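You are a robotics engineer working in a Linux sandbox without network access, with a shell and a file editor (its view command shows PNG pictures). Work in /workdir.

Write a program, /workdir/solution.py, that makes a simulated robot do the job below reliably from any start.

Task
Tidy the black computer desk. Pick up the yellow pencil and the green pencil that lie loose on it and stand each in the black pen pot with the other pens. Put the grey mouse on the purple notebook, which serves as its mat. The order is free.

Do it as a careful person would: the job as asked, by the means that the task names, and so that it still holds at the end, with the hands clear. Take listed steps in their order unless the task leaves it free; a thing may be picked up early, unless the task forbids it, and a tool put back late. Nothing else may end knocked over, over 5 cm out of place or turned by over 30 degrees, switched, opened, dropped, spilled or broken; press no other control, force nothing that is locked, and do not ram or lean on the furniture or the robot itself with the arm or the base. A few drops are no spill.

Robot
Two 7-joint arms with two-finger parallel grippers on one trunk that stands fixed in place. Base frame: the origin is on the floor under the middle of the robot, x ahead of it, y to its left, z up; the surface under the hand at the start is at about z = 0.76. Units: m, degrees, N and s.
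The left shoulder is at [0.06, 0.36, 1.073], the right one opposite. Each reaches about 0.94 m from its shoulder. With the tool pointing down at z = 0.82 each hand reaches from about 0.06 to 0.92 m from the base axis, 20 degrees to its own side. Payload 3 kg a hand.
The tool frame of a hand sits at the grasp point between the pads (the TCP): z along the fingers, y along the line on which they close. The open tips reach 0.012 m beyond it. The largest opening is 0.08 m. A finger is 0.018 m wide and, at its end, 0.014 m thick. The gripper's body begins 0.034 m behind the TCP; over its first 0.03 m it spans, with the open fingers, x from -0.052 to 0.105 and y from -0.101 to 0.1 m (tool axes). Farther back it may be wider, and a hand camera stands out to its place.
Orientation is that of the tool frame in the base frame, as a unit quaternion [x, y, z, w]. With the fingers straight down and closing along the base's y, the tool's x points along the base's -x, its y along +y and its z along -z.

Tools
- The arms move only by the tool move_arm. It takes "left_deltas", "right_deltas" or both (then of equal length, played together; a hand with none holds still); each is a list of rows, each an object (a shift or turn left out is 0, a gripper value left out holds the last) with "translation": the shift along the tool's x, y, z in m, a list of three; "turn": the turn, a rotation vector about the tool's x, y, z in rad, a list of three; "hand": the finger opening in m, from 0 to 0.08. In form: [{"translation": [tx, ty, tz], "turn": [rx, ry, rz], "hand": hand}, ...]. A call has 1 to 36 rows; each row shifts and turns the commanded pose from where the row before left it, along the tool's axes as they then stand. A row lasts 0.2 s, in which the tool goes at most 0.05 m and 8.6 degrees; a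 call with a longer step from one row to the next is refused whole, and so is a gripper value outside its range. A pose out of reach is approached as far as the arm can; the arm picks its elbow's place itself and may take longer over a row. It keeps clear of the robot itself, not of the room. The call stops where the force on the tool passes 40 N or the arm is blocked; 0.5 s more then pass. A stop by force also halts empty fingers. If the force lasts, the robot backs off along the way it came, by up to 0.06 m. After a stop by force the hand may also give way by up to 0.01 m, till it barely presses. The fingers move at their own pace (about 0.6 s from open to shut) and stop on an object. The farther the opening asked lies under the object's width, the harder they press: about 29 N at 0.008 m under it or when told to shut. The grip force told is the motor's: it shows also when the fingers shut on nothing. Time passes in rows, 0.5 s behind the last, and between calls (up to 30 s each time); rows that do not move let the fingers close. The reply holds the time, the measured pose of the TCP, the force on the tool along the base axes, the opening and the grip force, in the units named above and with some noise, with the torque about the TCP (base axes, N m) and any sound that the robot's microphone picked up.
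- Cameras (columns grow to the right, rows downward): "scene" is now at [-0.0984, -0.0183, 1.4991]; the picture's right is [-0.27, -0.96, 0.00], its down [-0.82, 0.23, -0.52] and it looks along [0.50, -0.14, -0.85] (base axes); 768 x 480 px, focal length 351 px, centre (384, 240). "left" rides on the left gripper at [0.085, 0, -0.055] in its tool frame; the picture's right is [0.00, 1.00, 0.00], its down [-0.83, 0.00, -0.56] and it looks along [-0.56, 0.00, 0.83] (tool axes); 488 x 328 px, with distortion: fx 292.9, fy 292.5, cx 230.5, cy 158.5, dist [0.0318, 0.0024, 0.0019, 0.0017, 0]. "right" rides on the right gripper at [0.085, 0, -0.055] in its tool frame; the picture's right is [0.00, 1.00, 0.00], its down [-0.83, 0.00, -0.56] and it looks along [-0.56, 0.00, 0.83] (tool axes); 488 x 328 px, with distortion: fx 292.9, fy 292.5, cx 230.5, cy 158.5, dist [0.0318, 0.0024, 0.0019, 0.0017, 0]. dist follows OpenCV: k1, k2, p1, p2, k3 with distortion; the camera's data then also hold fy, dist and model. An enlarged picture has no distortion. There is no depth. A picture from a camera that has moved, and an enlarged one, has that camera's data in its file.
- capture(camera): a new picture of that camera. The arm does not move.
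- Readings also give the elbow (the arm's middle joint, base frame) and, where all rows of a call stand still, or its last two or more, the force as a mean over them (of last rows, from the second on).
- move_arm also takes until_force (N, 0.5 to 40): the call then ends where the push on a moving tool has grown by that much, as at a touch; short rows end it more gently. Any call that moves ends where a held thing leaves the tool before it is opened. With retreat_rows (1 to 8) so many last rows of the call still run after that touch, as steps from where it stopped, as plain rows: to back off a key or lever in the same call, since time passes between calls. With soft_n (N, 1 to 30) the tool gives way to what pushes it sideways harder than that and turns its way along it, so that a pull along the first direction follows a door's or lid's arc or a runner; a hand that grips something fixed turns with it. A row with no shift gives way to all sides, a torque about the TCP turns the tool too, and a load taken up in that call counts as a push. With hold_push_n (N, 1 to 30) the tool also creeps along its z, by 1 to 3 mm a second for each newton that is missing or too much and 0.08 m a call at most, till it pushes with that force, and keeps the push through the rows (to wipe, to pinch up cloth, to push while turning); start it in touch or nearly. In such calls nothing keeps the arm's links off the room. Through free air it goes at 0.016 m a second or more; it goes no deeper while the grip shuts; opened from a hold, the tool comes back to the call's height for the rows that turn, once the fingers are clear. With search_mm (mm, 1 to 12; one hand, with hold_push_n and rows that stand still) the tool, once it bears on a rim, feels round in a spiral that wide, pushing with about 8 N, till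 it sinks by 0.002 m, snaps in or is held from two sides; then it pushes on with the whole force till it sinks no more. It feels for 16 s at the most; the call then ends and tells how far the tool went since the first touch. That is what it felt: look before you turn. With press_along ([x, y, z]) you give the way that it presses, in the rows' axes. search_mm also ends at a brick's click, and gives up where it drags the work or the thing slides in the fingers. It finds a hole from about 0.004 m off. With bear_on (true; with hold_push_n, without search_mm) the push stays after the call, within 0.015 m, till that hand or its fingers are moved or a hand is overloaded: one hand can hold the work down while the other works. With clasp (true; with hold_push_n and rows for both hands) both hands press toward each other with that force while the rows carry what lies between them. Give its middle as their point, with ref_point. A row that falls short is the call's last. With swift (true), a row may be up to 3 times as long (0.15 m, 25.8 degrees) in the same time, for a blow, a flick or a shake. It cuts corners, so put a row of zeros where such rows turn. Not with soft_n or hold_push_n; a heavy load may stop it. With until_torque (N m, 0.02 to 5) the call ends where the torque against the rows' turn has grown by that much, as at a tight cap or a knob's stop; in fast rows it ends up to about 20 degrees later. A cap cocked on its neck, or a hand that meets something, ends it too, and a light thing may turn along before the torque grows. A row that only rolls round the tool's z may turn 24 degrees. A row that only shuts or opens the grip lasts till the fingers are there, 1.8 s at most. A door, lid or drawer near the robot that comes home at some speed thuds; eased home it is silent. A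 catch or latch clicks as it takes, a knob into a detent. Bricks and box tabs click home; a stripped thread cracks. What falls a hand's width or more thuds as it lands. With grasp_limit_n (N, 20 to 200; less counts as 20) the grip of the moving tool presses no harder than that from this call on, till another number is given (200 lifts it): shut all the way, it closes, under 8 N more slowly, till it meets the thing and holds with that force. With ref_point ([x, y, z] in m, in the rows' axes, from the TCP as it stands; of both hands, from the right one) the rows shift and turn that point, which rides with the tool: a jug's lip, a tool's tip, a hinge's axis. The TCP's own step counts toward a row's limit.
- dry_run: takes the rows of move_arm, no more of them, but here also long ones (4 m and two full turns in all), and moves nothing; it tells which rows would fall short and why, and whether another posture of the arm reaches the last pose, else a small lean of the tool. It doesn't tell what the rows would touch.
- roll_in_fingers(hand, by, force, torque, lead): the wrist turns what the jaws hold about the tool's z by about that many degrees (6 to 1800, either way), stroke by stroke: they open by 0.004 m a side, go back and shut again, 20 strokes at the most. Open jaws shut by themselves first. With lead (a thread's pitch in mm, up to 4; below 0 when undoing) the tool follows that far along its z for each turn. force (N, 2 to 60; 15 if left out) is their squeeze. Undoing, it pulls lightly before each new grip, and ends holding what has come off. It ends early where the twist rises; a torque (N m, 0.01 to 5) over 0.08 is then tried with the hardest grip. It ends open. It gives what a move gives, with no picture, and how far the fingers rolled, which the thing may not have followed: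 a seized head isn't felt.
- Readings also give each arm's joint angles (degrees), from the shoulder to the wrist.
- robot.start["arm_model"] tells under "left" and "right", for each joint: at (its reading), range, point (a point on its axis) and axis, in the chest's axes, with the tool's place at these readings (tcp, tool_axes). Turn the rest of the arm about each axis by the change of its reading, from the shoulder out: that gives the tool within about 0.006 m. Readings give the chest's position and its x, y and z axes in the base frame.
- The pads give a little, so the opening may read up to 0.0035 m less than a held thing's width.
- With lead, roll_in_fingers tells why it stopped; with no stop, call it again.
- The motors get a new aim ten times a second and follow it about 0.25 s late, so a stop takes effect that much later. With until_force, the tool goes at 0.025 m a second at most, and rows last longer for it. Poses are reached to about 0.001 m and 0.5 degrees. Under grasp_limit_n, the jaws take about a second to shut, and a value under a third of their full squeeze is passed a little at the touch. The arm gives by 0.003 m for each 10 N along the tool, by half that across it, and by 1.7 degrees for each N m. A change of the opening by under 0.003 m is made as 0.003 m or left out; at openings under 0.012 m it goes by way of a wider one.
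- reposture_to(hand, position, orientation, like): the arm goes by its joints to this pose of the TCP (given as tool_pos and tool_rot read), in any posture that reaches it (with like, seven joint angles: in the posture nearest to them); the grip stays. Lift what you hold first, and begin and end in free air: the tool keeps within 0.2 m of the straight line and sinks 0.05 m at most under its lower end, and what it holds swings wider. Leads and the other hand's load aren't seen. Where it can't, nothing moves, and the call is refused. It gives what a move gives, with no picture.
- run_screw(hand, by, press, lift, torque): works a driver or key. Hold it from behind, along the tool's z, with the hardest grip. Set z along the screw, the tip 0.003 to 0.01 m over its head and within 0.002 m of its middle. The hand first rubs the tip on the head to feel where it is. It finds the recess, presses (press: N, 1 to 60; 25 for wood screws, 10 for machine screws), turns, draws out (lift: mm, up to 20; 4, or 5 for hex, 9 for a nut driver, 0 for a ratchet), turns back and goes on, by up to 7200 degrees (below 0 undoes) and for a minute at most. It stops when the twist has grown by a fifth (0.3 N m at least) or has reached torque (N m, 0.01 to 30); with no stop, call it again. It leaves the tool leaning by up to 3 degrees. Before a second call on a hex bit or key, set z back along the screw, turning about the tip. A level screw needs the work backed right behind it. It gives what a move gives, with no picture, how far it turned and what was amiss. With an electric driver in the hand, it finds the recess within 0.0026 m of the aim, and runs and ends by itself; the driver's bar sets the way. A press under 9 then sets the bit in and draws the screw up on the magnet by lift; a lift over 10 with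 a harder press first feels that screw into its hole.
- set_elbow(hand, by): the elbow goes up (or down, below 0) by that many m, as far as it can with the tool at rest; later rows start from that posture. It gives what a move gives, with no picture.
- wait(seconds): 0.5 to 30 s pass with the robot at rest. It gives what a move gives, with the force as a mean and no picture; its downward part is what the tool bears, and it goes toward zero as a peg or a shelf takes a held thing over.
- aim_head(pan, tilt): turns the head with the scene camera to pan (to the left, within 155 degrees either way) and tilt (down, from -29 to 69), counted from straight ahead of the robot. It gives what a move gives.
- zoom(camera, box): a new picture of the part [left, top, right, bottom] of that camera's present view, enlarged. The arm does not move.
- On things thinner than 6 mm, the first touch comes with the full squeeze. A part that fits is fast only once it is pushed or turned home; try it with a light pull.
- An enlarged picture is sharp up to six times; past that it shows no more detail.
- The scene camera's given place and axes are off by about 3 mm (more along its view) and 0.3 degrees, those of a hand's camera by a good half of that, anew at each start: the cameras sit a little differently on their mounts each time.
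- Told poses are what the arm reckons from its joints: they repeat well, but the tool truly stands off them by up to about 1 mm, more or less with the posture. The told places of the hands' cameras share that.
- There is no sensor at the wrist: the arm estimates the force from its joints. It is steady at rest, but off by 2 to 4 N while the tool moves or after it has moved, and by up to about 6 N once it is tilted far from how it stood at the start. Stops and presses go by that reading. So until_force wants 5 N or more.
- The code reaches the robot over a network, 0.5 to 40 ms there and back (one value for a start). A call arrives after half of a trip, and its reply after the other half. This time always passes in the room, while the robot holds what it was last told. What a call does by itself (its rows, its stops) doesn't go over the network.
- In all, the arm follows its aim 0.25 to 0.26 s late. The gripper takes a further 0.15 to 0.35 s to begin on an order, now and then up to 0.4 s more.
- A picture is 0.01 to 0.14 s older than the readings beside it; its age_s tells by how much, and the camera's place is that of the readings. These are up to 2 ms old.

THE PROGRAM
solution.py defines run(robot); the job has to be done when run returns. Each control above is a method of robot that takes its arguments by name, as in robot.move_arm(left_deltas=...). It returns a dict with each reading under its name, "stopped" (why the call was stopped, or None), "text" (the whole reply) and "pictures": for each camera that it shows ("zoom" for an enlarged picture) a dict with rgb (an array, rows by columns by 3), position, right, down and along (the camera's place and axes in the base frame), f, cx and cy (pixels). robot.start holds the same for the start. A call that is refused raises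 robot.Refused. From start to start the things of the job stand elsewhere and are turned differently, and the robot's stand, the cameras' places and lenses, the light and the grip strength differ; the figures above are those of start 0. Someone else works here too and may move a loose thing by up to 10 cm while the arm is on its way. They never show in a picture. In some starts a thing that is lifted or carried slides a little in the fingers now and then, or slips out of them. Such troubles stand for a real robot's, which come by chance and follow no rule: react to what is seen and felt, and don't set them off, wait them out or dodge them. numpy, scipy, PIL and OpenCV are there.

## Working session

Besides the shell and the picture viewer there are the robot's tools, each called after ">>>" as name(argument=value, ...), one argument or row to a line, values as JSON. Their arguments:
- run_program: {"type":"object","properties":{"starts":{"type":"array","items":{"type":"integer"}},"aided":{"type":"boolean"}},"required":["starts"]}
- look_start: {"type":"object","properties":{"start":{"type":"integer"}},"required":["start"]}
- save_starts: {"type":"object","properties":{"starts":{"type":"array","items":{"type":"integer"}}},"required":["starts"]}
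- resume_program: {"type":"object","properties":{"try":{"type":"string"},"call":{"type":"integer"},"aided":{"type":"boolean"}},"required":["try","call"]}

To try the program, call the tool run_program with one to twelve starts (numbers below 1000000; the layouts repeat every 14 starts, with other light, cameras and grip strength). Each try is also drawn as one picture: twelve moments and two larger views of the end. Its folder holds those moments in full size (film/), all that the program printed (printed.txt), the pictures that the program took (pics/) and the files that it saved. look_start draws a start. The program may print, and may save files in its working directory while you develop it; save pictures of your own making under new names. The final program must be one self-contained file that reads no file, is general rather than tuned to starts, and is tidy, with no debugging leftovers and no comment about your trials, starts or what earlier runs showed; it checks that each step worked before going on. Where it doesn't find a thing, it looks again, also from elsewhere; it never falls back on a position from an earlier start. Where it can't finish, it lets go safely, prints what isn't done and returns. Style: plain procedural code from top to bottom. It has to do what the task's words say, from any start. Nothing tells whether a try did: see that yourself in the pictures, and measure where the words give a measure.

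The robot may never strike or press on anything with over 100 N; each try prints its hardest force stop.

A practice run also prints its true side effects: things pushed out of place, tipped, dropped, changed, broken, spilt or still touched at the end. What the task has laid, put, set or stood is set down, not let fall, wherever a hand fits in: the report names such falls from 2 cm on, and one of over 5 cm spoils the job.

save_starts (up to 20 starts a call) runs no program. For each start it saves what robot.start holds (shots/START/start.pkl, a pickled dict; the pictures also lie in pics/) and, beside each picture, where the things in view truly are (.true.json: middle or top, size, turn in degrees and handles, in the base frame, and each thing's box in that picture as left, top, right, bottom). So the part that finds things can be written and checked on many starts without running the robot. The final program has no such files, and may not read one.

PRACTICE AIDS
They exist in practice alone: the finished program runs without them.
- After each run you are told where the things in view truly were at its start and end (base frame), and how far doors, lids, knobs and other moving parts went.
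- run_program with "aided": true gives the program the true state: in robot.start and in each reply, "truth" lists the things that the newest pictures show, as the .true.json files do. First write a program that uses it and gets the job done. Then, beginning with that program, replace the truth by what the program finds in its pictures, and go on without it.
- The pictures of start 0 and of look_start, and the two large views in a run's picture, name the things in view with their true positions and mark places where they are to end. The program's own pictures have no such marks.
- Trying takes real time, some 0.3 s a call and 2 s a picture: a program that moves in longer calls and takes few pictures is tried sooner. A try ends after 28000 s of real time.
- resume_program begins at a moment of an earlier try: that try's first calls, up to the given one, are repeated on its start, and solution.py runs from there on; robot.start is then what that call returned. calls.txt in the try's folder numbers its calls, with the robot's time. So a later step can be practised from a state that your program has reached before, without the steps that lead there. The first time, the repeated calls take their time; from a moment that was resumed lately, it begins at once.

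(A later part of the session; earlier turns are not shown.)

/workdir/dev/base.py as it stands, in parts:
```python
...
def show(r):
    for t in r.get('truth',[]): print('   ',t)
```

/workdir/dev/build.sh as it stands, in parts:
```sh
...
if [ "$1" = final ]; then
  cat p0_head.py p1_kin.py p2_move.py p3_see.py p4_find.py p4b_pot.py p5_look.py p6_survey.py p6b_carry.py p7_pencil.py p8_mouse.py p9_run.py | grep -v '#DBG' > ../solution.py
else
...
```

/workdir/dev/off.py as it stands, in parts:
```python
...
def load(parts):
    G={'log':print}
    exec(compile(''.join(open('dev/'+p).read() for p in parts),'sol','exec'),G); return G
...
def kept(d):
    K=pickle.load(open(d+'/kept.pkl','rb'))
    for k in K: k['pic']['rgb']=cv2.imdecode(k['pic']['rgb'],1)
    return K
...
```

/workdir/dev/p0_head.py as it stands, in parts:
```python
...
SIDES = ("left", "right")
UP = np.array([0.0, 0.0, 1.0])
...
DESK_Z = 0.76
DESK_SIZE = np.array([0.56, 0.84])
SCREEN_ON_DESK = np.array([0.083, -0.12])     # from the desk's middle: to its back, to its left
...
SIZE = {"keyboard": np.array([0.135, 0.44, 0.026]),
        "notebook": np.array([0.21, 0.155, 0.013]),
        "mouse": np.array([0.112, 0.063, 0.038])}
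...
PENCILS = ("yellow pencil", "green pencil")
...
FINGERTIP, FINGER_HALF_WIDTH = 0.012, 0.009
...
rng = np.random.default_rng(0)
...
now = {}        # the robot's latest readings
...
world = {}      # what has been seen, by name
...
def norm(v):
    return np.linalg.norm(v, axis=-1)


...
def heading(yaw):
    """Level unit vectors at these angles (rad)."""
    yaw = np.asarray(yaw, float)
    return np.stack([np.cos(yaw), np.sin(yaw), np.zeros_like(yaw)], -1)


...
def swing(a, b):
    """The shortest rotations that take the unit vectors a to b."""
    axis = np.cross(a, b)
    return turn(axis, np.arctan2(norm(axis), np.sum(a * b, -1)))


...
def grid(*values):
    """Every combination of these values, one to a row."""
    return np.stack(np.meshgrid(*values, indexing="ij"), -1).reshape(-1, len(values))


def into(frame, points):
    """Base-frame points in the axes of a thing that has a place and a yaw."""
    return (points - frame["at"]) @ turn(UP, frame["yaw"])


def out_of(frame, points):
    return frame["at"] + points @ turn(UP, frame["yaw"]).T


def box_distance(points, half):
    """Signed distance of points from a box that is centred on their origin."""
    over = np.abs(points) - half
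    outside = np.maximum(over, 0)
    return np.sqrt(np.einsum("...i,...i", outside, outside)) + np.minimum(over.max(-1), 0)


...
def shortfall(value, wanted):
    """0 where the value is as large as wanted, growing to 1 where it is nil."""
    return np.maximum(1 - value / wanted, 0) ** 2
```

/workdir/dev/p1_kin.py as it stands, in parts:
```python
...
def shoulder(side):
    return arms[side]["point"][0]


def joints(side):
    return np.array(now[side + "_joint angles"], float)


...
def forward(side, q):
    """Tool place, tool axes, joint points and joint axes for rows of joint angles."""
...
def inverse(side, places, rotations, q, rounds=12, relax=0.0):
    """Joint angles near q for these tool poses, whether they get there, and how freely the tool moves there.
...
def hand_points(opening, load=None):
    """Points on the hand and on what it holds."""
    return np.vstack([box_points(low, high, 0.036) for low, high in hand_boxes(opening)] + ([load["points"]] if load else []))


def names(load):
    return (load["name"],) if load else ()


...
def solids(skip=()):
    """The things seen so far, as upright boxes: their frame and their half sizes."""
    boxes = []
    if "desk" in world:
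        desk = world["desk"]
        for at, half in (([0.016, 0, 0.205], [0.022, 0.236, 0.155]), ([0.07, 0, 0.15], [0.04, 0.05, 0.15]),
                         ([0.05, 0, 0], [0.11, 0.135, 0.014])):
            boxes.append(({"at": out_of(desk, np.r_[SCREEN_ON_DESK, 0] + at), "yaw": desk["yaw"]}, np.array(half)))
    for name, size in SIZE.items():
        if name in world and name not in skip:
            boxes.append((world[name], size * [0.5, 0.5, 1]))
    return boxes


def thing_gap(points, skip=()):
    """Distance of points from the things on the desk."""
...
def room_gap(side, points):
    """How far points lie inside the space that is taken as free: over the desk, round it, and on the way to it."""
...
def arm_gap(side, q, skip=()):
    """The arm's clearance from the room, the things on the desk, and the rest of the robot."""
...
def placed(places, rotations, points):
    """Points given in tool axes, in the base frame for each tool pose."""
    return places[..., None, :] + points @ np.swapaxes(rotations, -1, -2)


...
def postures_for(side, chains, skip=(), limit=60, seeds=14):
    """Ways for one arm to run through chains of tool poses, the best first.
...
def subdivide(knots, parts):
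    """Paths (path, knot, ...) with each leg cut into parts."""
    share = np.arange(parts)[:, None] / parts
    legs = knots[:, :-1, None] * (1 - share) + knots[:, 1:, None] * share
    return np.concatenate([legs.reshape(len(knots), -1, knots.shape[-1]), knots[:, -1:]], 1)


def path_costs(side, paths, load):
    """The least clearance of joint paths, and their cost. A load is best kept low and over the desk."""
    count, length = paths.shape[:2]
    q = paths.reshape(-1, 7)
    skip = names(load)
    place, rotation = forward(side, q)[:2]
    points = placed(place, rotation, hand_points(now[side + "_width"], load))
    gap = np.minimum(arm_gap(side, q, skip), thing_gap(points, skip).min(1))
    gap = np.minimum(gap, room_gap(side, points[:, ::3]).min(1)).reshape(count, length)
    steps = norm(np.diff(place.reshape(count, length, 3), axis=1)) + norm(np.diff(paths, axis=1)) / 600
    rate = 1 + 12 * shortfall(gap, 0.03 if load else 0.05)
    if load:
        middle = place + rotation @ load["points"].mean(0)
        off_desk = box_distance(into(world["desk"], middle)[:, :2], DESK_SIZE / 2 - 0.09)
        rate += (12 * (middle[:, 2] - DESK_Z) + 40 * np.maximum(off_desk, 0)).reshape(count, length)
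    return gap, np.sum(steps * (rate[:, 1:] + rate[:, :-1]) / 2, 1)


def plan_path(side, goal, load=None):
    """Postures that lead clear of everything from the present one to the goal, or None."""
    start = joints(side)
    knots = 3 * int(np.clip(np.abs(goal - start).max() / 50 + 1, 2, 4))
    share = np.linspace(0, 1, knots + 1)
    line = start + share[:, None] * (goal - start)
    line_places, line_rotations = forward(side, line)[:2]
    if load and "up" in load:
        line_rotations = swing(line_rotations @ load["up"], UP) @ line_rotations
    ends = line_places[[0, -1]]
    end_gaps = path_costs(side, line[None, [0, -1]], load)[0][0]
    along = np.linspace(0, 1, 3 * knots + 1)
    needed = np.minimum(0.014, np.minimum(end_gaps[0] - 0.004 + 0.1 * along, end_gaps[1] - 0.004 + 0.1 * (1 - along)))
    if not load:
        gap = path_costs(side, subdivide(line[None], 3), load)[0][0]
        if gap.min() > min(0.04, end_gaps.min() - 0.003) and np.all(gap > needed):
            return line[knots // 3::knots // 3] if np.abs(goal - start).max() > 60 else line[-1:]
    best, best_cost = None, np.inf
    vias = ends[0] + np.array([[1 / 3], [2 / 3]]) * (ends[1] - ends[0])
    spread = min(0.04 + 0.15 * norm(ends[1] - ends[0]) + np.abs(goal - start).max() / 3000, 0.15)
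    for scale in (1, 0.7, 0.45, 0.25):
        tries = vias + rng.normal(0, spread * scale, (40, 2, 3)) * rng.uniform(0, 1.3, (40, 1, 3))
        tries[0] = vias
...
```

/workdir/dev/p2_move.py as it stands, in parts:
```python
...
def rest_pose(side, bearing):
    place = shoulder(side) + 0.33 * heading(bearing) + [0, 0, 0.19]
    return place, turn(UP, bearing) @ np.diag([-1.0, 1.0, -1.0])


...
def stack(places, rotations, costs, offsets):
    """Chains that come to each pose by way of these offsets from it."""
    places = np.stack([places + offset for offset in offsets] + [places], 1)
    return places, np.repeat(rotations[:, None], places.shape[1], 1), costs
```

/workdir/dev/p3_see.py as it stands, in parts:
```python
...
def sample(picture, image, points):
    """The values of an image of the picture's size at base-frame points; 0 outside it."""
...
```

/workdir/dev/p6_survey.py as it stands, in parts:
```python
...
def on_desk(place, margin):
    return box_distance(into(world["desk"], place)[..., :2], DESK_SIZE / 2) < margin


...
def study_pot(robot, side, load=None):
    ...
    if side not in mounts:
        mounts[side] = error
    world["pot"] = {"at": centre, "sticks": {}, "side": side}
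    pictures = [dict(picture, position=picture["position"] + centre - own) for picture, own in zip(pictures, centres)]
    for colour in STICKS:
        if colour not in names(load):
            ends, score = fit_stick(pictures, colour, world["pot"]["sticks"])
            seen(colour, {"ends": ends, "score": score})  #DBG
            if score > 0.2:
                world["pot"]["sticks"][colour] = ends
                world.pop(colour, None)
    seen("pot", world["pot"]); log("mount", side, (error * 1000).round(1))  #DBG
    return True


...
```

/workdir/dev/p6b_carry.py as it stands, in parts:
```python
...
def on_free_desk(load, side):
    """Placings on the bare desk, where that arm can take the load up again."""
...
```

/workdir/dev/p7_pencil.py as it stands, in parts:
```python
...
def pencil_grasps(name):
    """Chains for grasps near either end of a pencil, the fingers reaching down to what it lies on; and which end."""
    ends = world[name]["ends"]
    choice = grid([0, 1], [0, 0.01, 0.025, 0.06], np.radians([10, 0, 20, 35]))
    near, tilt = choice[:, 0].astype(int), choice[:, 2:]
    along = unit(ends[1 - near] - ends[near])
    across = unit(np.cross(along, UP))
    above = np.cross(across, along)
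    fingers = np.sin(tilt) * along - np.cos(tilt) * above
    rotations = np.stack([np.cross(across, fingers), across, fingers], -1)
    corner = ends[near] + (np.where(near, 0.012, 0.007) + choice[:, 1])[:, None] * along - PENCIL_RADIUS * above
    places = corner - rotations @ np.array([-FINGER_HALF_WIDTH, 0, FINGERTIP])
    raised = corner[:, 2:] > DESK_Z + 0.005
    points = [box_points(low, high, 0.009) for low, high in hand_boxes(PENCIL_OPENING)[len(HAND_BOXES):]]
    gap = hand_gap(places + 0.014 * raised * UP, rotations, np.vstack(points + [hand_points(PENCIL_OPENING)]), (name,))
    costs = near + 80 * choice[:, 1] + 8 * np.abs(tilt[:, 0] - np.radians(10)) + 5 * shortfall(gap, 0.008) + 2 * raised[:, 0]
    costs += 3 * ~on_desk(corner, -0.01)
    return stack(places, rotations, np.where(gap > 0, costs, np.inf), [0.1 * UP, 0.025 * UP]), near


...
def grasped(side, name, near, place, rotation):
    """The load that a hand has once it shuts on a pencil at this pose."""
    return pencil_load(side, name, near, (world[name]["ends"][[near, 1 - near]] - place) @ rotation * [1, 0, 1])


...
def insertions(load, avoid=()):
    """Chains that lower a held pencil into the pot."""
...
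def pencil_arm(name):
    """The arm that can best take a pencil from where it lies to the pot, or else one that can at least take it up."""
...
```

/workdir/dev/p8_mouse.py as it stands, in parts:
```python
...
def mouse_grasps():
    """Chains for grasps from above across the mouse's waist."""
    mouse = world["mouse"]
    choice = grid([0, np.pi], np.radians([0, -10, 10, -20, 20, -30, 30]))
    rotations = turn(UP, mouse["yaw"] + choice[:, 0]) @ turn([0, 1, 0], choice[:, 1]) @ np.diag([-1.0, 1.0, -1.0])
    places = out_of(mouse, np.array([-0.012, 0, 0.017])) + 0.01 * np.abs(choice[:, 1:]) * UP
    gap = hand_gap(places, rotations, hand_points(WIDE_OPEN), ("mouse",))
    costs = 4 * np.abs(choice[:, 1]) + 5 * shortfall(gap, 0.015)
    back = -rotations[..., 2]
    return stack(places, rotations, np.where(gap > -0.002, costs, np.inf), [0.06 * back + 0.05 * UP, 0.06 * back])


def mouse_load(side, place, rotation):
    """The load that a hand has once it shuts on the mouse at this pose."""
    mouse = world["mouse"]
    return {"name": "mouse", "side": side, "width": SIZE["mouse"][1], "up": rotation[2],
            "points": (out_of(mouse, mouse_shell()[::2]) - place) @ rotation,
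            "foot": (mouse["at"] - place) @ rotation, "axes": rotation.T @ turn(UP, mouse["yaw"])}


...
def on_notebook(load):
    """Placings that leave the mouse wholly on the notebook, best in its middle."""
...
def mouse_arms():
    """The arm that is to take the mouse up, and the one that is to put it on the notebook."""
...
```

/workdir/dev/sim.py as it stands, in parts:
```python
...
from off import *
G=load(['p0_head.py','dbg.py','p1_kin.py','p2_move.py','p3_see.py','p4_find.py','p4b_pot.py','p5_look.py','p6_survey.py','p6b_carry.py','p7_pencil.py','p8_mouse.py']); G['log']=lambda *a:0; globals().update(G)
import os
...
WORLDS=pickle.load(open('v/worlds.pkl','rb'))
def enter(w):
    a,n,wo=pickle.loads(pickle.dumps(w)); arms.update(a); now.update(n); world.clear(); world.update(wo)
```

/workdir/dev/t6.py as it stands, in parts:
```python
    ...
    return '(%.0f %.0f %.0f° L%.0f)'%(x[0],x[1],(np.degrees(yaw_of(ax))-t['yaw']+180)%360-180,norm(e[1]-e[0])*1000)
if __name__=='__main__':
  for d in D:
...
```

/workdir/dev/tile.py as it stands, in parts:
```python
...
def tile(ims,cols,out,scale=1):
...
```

View /workdir/v/show.png

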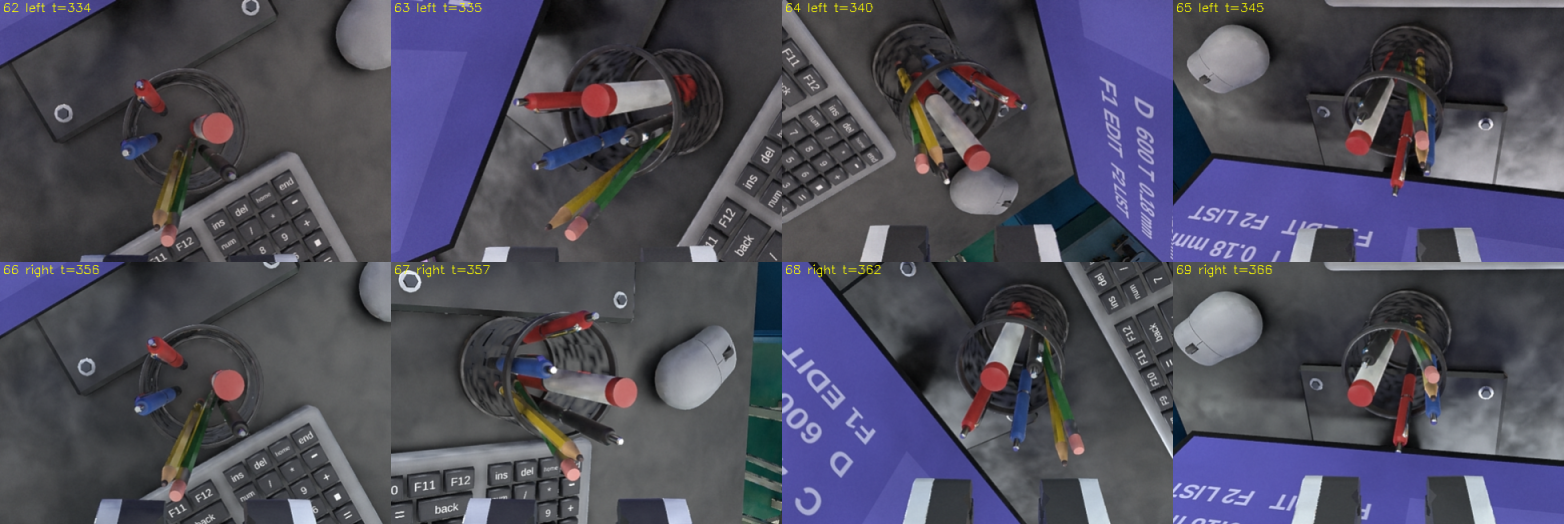

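```bash
cd /workdir; cat > dev/t15.py <<'E'
from off import *
G=load(['p0_head.py','dbg.py','p1_kin.py','p2_move.py','p3_see.py','p4_find.py','p4b_pot.py','p5_look.py','p6_survey.py']); G['log']=lambda *a:0; globals().update(G)
ims=[]
for d,ids in (('runs/013_start6',(1,62,65,72,73)),('runs/013_start2',(1,)),('runs/013_start1',(1,))):
  K=kept(d)
  for i in ids:
    k=K[i]; desk=K[-1]['world']['desk']
    P=out_of(desk,grid(np.arange(0.3,-0.3,-0.001),np.arange(0.15,-0.4,-0.001),[0.010])).reshape(600,550,3)
    im=sample(k['pic'],k['pic']['rgb'],P)[...,::-1]; im=np.clip(im*1.8,0,255).astype(np.uint8).copy()
    c=SCREEN_ON_DESK+[0.05,0]; 
    px=lambda x,y:(int((0.15-y)*1000),int((0.3-x)*1000))
    cv2.rectangle(im,px(c[0]-0.11,c[1]-0.135),px(c[0]+0.11,c[1]+0.135),(0,255,255),1)
    cv2.line(im,px(*SCREEN_ON_DESK-[0,0.221]),px(*SCREEN_ON_DESK+[0,0.221]),(0,0,255),1)
    ims.append(im[100:500])
tile(ims,3,'v/show.png',0.9)
E
python3 dev/t15.py
```

```text
(no output)
```

View /workdir/v/show.png

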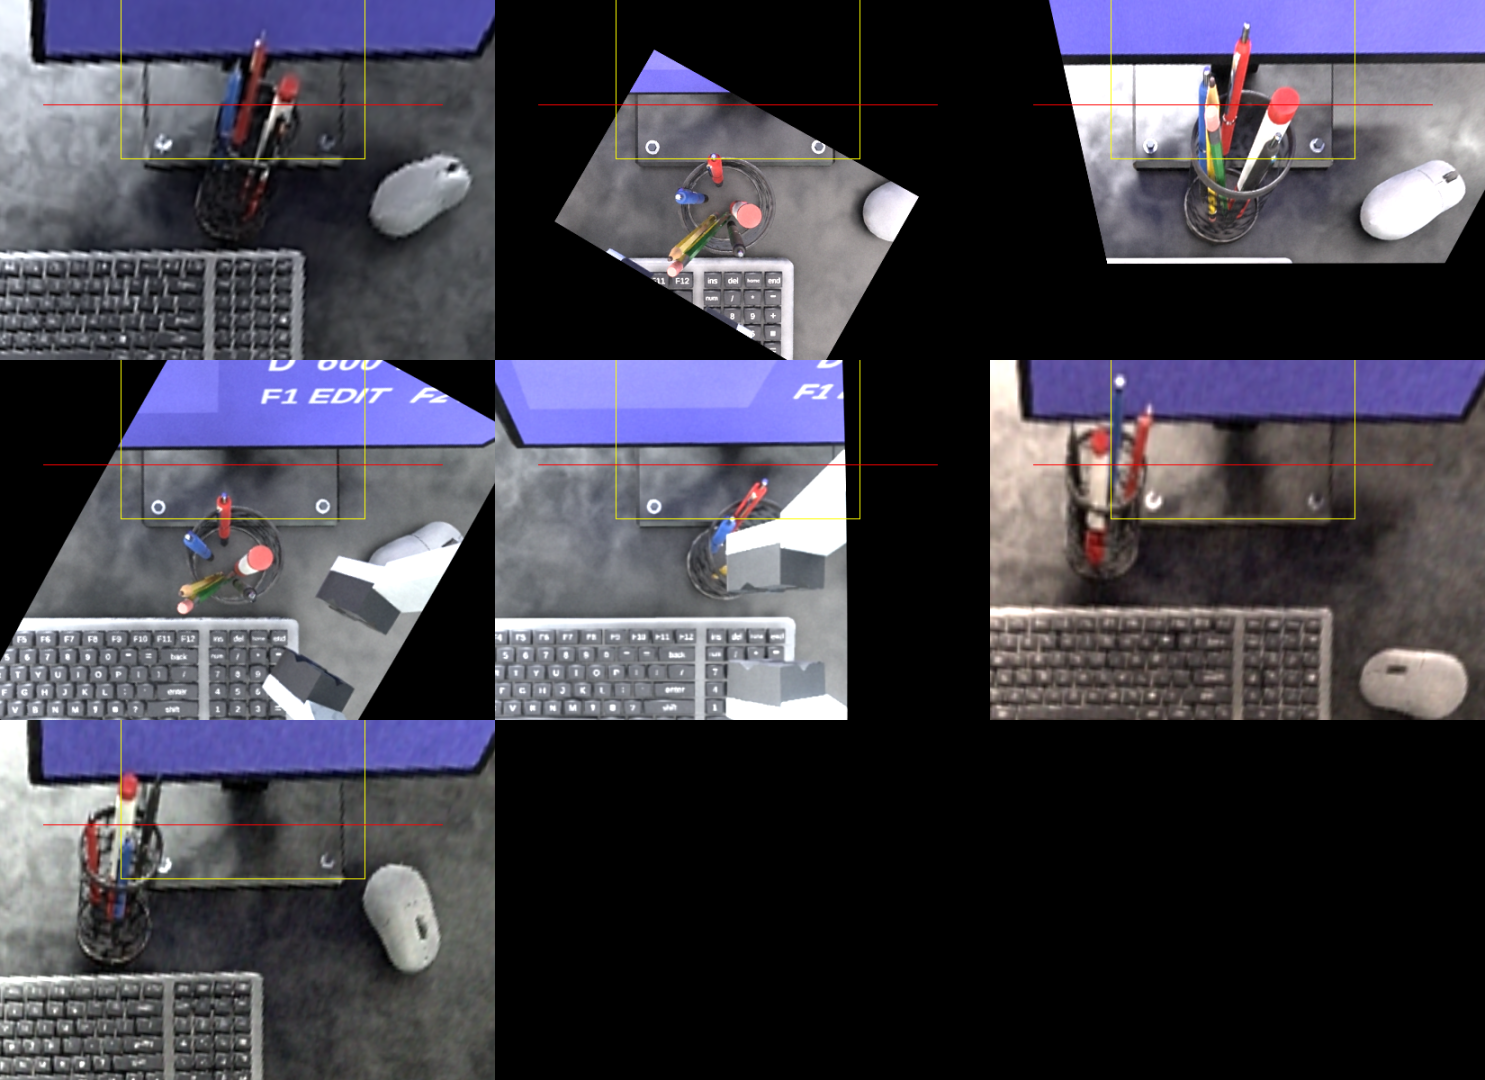

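```bash
cd /workdir; python3 - <<'E'
import re
def sub(f,a,b,n=1):
    s=open('dev/'+f).read(); assert s.count(a)>=1,(f,a); open('dev/'+f,'w').write(s.replace(a,b) if n==0 else s.replace(a,b,n))
sub('p1_kin.py','([0.05, 0, 0], [0.11, 0.135, 0.014])','([0.045, 0, 0], [0.111, 0.112, 0.012])')
s=open('dev/p1_kin.py').read()
i=s.index('def path_costs'); 
s=s[:i]+'''def path_costs(side, paths, load):
    """The least clearance of joint paths, and their cost. A load is best kept low and well inside the desk's edges."""
    count, length = paths.shape[:2]
    q = paths.reshape(-1, 7)
    skip = names(load)
    place, rotation = forward(side, q)[:2]
    points = placed(place, rotation, hand_points(now[side + "_width"]))
    gap = np.min([arm_gap(side, q, skip), thing_gap(points, skip).min(1), room_gap(side, points[:, ::3]).min(1)], 0)
    rate = 1 + 12 * shortfall(gap, 0.03 if load else 0.05)
    if load:
        points = placed(place, rotation, load["points"])
        gap = np.minimum(gap, load_gap(points, skip) + 0.004)
        off_desk = box_distance(into(world["desk"], points.mean(1))[:, :2], DESK_SIZE / 2 - 0.11)
        rate += 40 * (points[..., 2].mean(1) - DESK_Z) + 60 * np.maximum(off_desk, 0)
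    steps = norm(np.diff(place.reshape(count, length, 3), axis=1)) + norm(np.diff(paths, axis=1)) / 600
    rate = rate.reshape(count, length)
    return gap.reshape(count, length), np.sum(steps * (rate[:, 1:] + rate[:, :-1]) / 2, 1)


def load_gap(points, skip):
    return np.minimum(thing_gap(points, skip), points[..., 2] - DESK_Z).min(-1)


def lifted(places, rotations, load):
    """Tool paths raised just so far that the load passes over what lies in its way."""
    places = places.copy()
    for _ in range(6):
        points = placed(places, rotations, load["points"])
        places[..., 2] += np.clip(0.017 - load_gap(points, names(load)), 0, 0.05)
    lowest = points[..., 2].min(-1, keepdims=True) - places[..., 2:]
    bottoms = (places[..., 2:] + lowest)[:, 1:-1]
    places[:, 1:-1, 2:] += np.minimum(ndimage.maximum_filter1d(bottoms, 3, axis=1) - bottoms, 0.02)
    return places


def plan_path(side, goal, load=None):
    """Postures that lead clear of everything from the present one to the goal, or None. A load goes in short steps."""
    start = joints(side)
    ends = forward(side, np.array([start, goal]))[0]
    sweep, way = np.abs(goal - start).max(), norm(ends[1] - ends[0])
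    knots = 3 * int(np.clip(max(sweep / 45, way / 0.12) + 1, 1, 6) if load else np.clip(sweep / 50 + 1, 2, 4))
    line = np.linspace(start, goal, knots + 1)
    rotations = forward(side, line)[1]
    if load and "up" in load:
        rotations = swing(rotations @ load["up"], UP) @ rotations
    end_gaps = path_costs(side, line[None, [0, -1]], load)[0][0]
    along = np.linspace(0, 1, 3 * knots + 1)
    needed = np.minimum(0.014, np.minimum(end_gaps[0] - 0.004 + 0.1 * along, end_gaps[1] - 0.004 + 0.1 * (1 - along)))
    if not load:
        gap = path_costs(side, subdivide(line[None], 3), load)[0][0]
        if gap.min() > min(0.04, end_gaps.min() - 0.003) and np.all(gap > needed):
            return line[knots // 3::knots // 3] if sweep > 60 else line[-1:]
    best, best_cost = None, np.inf
    vias = np.linspace(*ends, 4)[1:3]
    spread = min(0.04 + 0.15 * way + sweep / 3000, 0.15)
    for scale in (1, 0.8, 0.55, 0.35, 0.2):
        tries = vias + rng.normal(0, spread * scale, (40, 2, 3)) * rng.uniform(0, 1.3, (40, 1, 3))
        tries[0] = vias
        if load:
            tries[1::2, 0, 2] = ends[:, 2].min() - 0.01
            tries[1::4, 1, 2] = ends[:, 2].min() - 0.01
        corners = np.concatenate([np.tile(ends[0], (40, 1, 1)), tries, np.tile(ends[1], (40, 1, 1))], 1)
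        places = subdivide(corners, knots // 3)
        if load:
            places = lifted(places, rotations, load)
        q = inverse(side, places.reshape(-1, 3), np.tile(rotations, (40, 1, 1)), np.tile(line, (40, 1)), 8)[0]
        paths = q.reshape(40, knots + 1, 7)
        paths[:, 0], paths[:, -1] = start, goal
        gaps, costs = path_costs(side, subdivide(paths, 3), load)
        blocked = np.maximum(needed - gaps, 0).sum(1)
        costs += 100 * (blocked > 0) + 1000 * blocked + 100 * (np.abs(np.diff(paths, axis=1)).max((1, 2)) > 55)
        if costs.min() < best_cost:
            best, best_cost, vias = paths[costs.argmin()], costs.min(), tries[costs.argmin()]
    return best[1:] if best_cost < 100 else None


'''
open('dev/p1_kin.py','w').write(s)
sub('p6_survey.py','if score > 0.2:','if score > 0.12:')
# sideways offsets
sub('p7_pencil.py','''choice = grid([0, 1], [0, 0.01, 0.025, 0.06], np.radians([10, 0, 20, 35]))
    near, tilt = choice[:, 0].astype(int), choice[:, 2:]''','''choice = grid([0, 1], [0, 0.01, 0.025, 0.06], np.radians([10, 0, 20, 35]), [0, -0.004, 0.004, -0.007, 0.007])
    near, tilt, aside = choice[:, 0].astype(int), choice[:, 2:3], choice[:, 3:]''')
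sub('p7_pencil.py','''places = corner - rotations @ np.array([-FINGER_HALF_WIDTH, 0, FINGERTIP])''','''places = corner + aside * across - rotations @ np.array([-FINGER_HALF_WIDTH, 0, FINGERTIP])''')
sub('p7_pencil.py','''    costs += 3 * ~on_desk(corner, -0.01)''','''    costs += 3 * ~on_desk(corner, -0.01) + 6e4 * aside[:, 0] ** 2''')
E
cat > dev/t16.py <<'E'
from sim import *
import time
for s,w in WORLDS:
    enter(w); out=[]
    for side in SIDES:
        p,R=rest_pose(side,np.sign(shoulder(side)[1])*0.15); ws=postures_for(side,(p[None,None],R[None,None],np.zeros(1)))
        now[side+'_joint angles']=ws[0][2]
    rests={side:joints(side) for side in SIDES}
    for name in PENCILS+('mouse',):
        for side in SIDES: now[side+'_joint angles']=rests[side]
        if name=='mouse':
            side,putter=mouse_arms(); ch=mouse_grasps(); ws=postures_for(side,ch,(name,)); 
            if not ws: out.append('mouse none'); continue
            _,g,q=ws[0]; ld=mouse_load(side,ch[0][g,-1],ch[1][g,-1]); now[side+'_width']=0.062
        else:
            side=pencil_arm(name); ch,near=pencil_grasps(name); _,g,q=postures_for(side,ch,(name,))[0]; ld=grasped(side,name,near[g],ch[0][g,-1],ch[1][g,-1]); now[side+'_width']=0.0066
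        q=inverse(side,ch[0][g,-1:]+0.02*UP,ch[1][g,-1:],q[None])[0][0]; now[side+'_joint angles']=q; now[side+'_tool_pos']=ch[0][g,-1]; now[side+'_tool_rot']=Rotation.from_matrix(ch[1][g,-1]).as_quat()
        c2=insertions(ld) if name!='mouse' else on_notebook(ld) if side==putter else on_free_desk(ld,putter)
        ws=postures_for(side,c2,(name,'notebook') if name=='mouse' and side==putter else (name,))
        if not ws: out.append(name[:3]+' noway'); continue
        t=time.time(); P=plan_path(side,ws[0][2],ld); t=time.time()-t
        if P is None: out.append(name[:3]+' nopath'); continue
        pl,R=forward(side,P)[:2]; pts=placed(pl,R,ld['points'])
        out.append('%s %s %.1fs %s'%(name[:3],side[0],t,' '.join('%d'%(100*(z-DESK_Z)+.5) for z in pts[...,2].min(1))))
        world.pop(name) if name!='mouse' else 0
    print(s%14,' | '.join(out))
E
python3 dev/t16.py
```

```text
0 yel r 1.4s 4 4 4 4 4 4 6 9 11 14 20 20 20 20 19 | gre r 1.2s 3 3 4 4 6 9 13 14 14 14 15 16 18 20 19 | mou r 1.6s 3 4 4 4 4 4 5 5 5 5 5 5 5 5 4 4 4 3
1 yel r 1.1s 7 9 10 12 13 14 15 15 16 18 20 19 | gre r 1.3s 3 4 4 5 7 11 14 17 19 20 20 19 20 20 19 | mou r 1.5s 4 4 4 4 4 4 4 4 4 4 4 3 4 4 4
2 yel l 1.4s 4 4 4 3 4 6 9 12 16 18 18 18 19 20 19 | gre r 1.0s 3 3 3 4 4 4 4 5 7 11 20 18 | mou l 1.7s 4 4 4 4 4 4 4 4 4 4 4 4 4 4 4 4 4 4
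3 yel l 1.2s 4 4 4 4 4 4 4 5 7 11 20 19 | gre l 1.3s 4 4 4 4 4 4 4 6 8 10 12 14 19 20 19 | mou l 1.7s 2 3 4 4 4 4 4 4 4 4 4 4 4 4 4 4 4 4
4 yel l 1.1s 8 11 15 15 15 15 14 15 17 20 20 19 | gre l 1.3s 2 2 2 2 2 2 2 4 4 4 4 6 9 19 19 | mou nowayTraceback (most recent call last):
  File "/workdir/dev/t16.py", line 7, in <module>
    now[side+'_joint angles']=ws[0][2]
                              ~~^^^
IndexError: list index out of range
```

```bash
cd /workdir; python3 - <<'E'
s=open('dev/t16.py').read()
s=s.replace("p,R=rest_pose(side,np.sign(shoulder(side)[1])*0.15); ws=postures_for(side,(p[None,None],R[None,None],np.zeros(1)))","p,R=map(np.array,zip(*[rest_pose(side,np.sign(shoulder(side)[1])*b) for b in (0.15,-0.2,0.6)])); ws=postures_for(side,(p[:,None],R[:,None],np.arange(3.)))")
s=s.replace("        now[side+'_joint angles']=ws[0][2]","        if ws: now[side+'_joint angles']=ws[0][2]\n        else: print('no rest',side)")
s=s.replace("out.append(name[:3]+' noway')","out.append(name[:3]+' noway '+side+putter+str(np.isfinite(c2[2]).sum())+str(world['mouse']['at'].round(2))+str(world['notebook']['at'].round(2)))")
s=s.replace("for s,w in WORLDS:","for s,w in WORLDS[4:]:")
open('dev/t16.py','w').write(s)
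E
python3 dev/t16.py
```

```text
4 yel l 1.1s 10 15 20 22 22 21 19 17 16 18 20 19 | gre r 1.0s 2 2 2 2 2 2 2 2 4 6 19 19 | mou nopath
no rest left
5 yel r 1.1s 4 4 4 6 9 12 14 15 16 18 20 19 | gre r 1.2s 8 12 15 18 20 20 20 20 20 20 20 20 20 20 19 | mou nopath
6 yel l 1.4s 4 4 4 4 4 3 3 2 2 2 2 4 9 20 19 | gre l 1.2s 4 4 4 4 4 4 4 4 4 4 5 7 11 20 19 | mou r 1.8s 7 9 12 14 17 18 19 20 20 18 16 15 15 13 11 10 8 4
7 yel r 1.1s 3 3 2 4 6 10 13 14 15 17 20 19 | gre r 1.3s 4 4 4 4 4 4 6 8 11 12 13 15 19 20 19 | mouse none
8 yel r 1.1s 6 7 8 9 10 11 11 13 14 16 19 19 | gre r 1.0s 8 12 16 19 18 20 20 20 20 20 20 19 | mou r 1.7s 4 4 4 5 5 5 4 4 4 4 5 5 5 5 5 5 4 4
9 yel r 1.1s 10 15 20 23 23 22 22 21 20 20 20 19 | gre l 1.3s 2 2 2 2 3 5 8 11 14 15 16 16 18 20 19 | mou r 1.2s 4 4 4 4 4 4 4 4 4 4 4 4
10 yel r 1.1s 2 2 2 2 2 2 2 4 7 11 19 19 | gre r 1.2s 2 2 2 2 3 4 4 4 6 10 12 14 20 20 19 | mou r 1.6s 2 2 2 2 2 4 4 4 4 4 4 4 4 4 4 4 4 3
11 yel r 1.0s 5 6 7 7 7 5 4 4 6 10 20 19 | gre r 0.9s 3 2 2 2 2 4 11 17 18 19 19 19 | mou r 1.7s 4 4 4 4 4 4 4 4 4 4 4 4 3 3 4 4 4 4
12 yel r 1.1s 3 4 4 4 4 4 6 8 11 14 19 19 | gre r 1.2s 9 14 19 24 25 25 25 25 26 26 26 24 23 21 19 | mou r 0.8s 2 3 3 3 2 2 2 2 3
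```

```bash
cd /workdir; cat > dev/plan.py <<'E'
from sim import *
def draw(label,paths=(),S=380):
    im=np.full((300,400,3),255,np.uint8); d=world['desk']
    px=lambda P:(np.stack([200-into(d,np.atleast_2d(P))[:,1]*S,130-into(d,np.atleast_2d(P))[:,0]*S],-1)).astype(np.int32)
    def rect(f,h,c): cv2.polylines(im,[px(out_of(f,np.array([[1,1,0],[1,-1,0],[-1,-1,0],[-1,1,0]])*np.r_[h[:2],0]))],True,c,1)
    rect(d,DESK_SIZE/2,(0,0,0))
    for f,h in solids(): rect(f,h,(120,120,120))
    if 'notebook' in world: rect(world['notebook'],SIZE['notebook']/2,(200,0,200))
    if 'mouse' in world: rect(world['mouse'],SIZE['mouse']/2,(255,0,0))
    cv2.circle(im,tuple(px(world['pot']['at'])[0]),int(.04*S),(0,0,0),2)
    for n,c in zip(PENCILS,((0,200,220),(0,160,0))):
        if n in world: cv2.polylines(im,[px(world[n]['ends'])],False,c,2)
    for sd in SIDES:
        cv2.circle(im,tuple(px(shoulder(sd))[0]),int(.76*S),(0,0,255) if sd=='right' else (255,150,0),1); cv2.circle(im,tuple(px(shoulder(sd))[0]),5,(0,0,255) if sd=='right' else (255,150,0),-1)
    for P in paths:
        cv2.polylines(im,[px(P)],False,(0,0,255),1)
    cv2.putText(im,str(label),(3,16),0,0.5,(0,0,0),1); return im
if __name__=='__main__':
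    ims=[]
    for s,w in WORLDS: enter(w); ims.append(draw(s%14))
    tile(ims,4,'v/show.png',0.95)
E
python3 dev/plan.py
```

```text
(no output)
```

View /workdir/v/show.png

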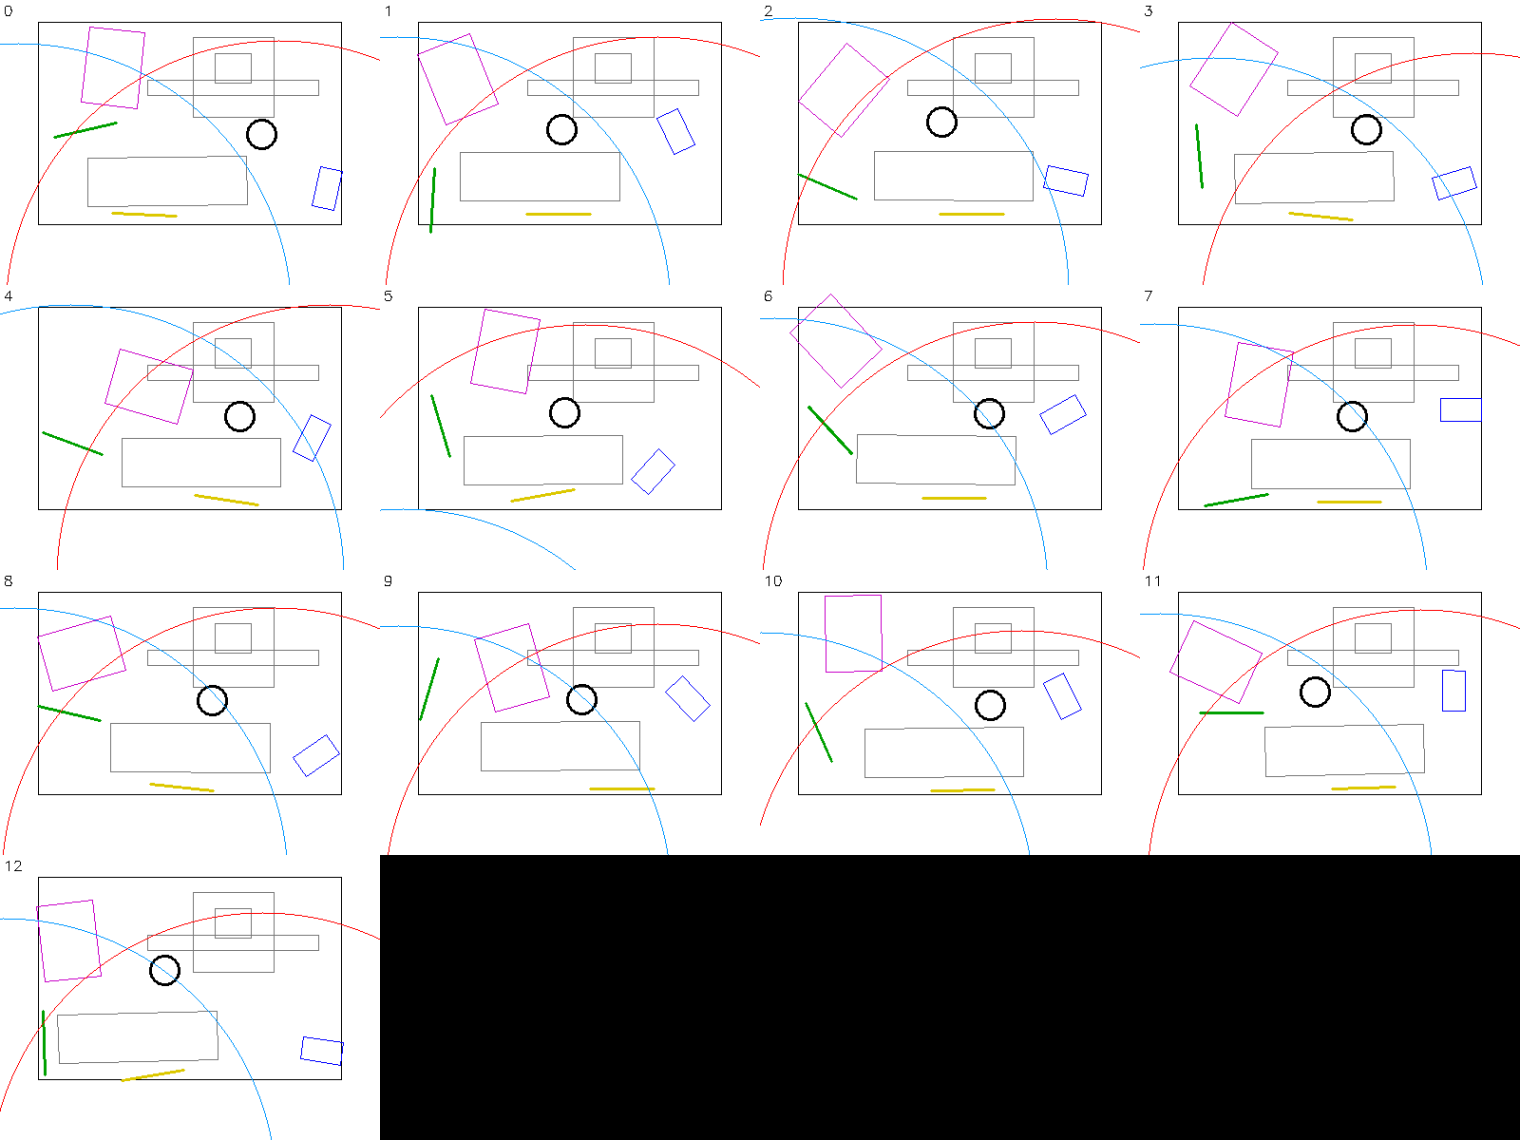

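```bash
cd /workdir; cat > dev/ed.py <<'E'
def sub(f,a,b):
    s=open('/workdir/dev/'+f).read(); assert s.count(a)==1,(f,s.count(a),a); open('/workdir/dev/'+f,'w').write(s.replace(a,b))
def cut(f,a,b,new):
    s=open('/workdir/dev/'+f).read(); i=s.index(a); j=s.index(b,i) if b else len(s); open('/workdir/dev/'+f,'w').write(s[:i]+new+s[j:])
E
cd dev; python3 - <<'E'
from ed import *
sub('p1_kin.py','''        tries[0] = vias
        if load:
''','''        tries[0] = vias
        if scale == 1 and "desk" in world:
            pulls = np.linspace(0, 0.3, 24)[:, None, None] * heading(world["desk"]["yaw"])
            tries[1:25] = vias + 0.3 * (tries[1:25] - vias) - pulls
        if load:
''')
sub('p8_mouse.py','''    choice = grid([0, np.pi], np.radians([0, -10, 10, -20, 20, -30, 30]))
''','''    choice = grid([0, np.pi], np.radians([0, -10, 10, -20, 20, -30, 30, -45, 45]), [-0.012, -0.024, 0.002, 0.016])
''')
sub('p8_mouse.py','''    places = out_of(mouse, np.array([-0.012, 0, 0.017])) + 0.01 * np.abs(choice[:, 1:]) * UP
''','''    places = out_of(mouse, choice[:, 2:] * [1, 0, 0] + (0.017 + 0.003 * np.abs(choice[:, 1:2])) * UP)
''')
sub('p8_mouse.py','''costs = 4 * np.abs(choice[:, 1]) + 5 * shortfall(gap, 0.015)''','''costs = 2 * np.abs(choice[:, 1]) + 60 * np.abs(choice[:, 2] + 0.012) + 5 * shortfall(gap, 0.015)''')
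E
cd ..; cat > dev/t17.py <<'E'
from plan import *
def rests():
    for side in SIDES:
        p,R=map(np.array,zip(*[rest_pose(side,np.sign(shoulder(side)[1])*b) for b in (0.15,-0.2,0.6)])); ws=postures_for(side,(p[:,None],R[:,None],np.arange(3.)))
        if ws: now[side+'_joint angles']=ws[0][2]
if __name__=='__main__':
  for s,w in WORLDS:
    enter(w); rests(); [world.pop(n) for n in PENCILS]
    ch=mouse_grasps(); out=[]
    for side in SIDES:
        ws=postures_for(side,ch,('mouse',)); 
        if not ws: out.append(side[0]+' -'); continue
        c,g,q=ws[0]; ld=mouse_load(side,ch[0][g,-1],ch[1][g,-1]); c2=on_notebook(ld); w2=postures_for(side,c2,('mouse','notebook'))
        out.append('%s grasp %.1f tilt %.0f -> %s'%(side[0],c,np.degrees(np.arccos(-ch[1][g,-1,2,2])),'%.1f (%.1f)'%(w2[0][0],c2[2][w2[0][1]]) if w2 else None))
    print(s%14,np.isfinite(ch[2]).sum(),out)
E
python3 dev/t17.py
```

```text
0 72 ['l -', 'r grasp 0.8 tilt 10 -> None']
1 45 ['l -', 'r grasp 0.6 tilt 10 -> 4.7 (2.8)']
2 64 ['l grasp 1.7 tilt 10 -> 0.3 (0.0)', 'r grasp 2.1 tilt 30 -> 0.8 (0.1)']
3 72 ['l grasp 0.5 tilt 0 -> 0.5 (0.0)', 'r grasp 0.6 tilt 0 -> None']
4 72 ['l grasp 2.9 tilt 10 -> 4.7 (4.2)', 'r grasp 0.7 tilt 10 -> None']
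5 72 ['l -', 'r grasp 0.5 tilt 0 -> 8.2 (3.4)']
6 25 ['l -', 'r grasp 3.8 tilt 10 -> None']
7 16 ['l -', 'r grasp 2.8 tilt 45 -> 0.6 (0.0)']
8 72 ['l grasp 5.1 tilt 45 -> 0.6 (0.0)', 'r grasp 0.7 tilt 10 -> 2.7 (0.6)']
9 45 ['l -', 'r grasp 1.0 tilt 20 -> 3.8 (2.7)']
10 36 ['l -', 'r grasp 1.0 tilt 10 -> None']
11 29 ['l -', 'r grasp 1.3 tilt 20 -> 1.8 (0.5)']
12 72 ['l -', 'r grasp 0.5 tilt 0 -> None']
```

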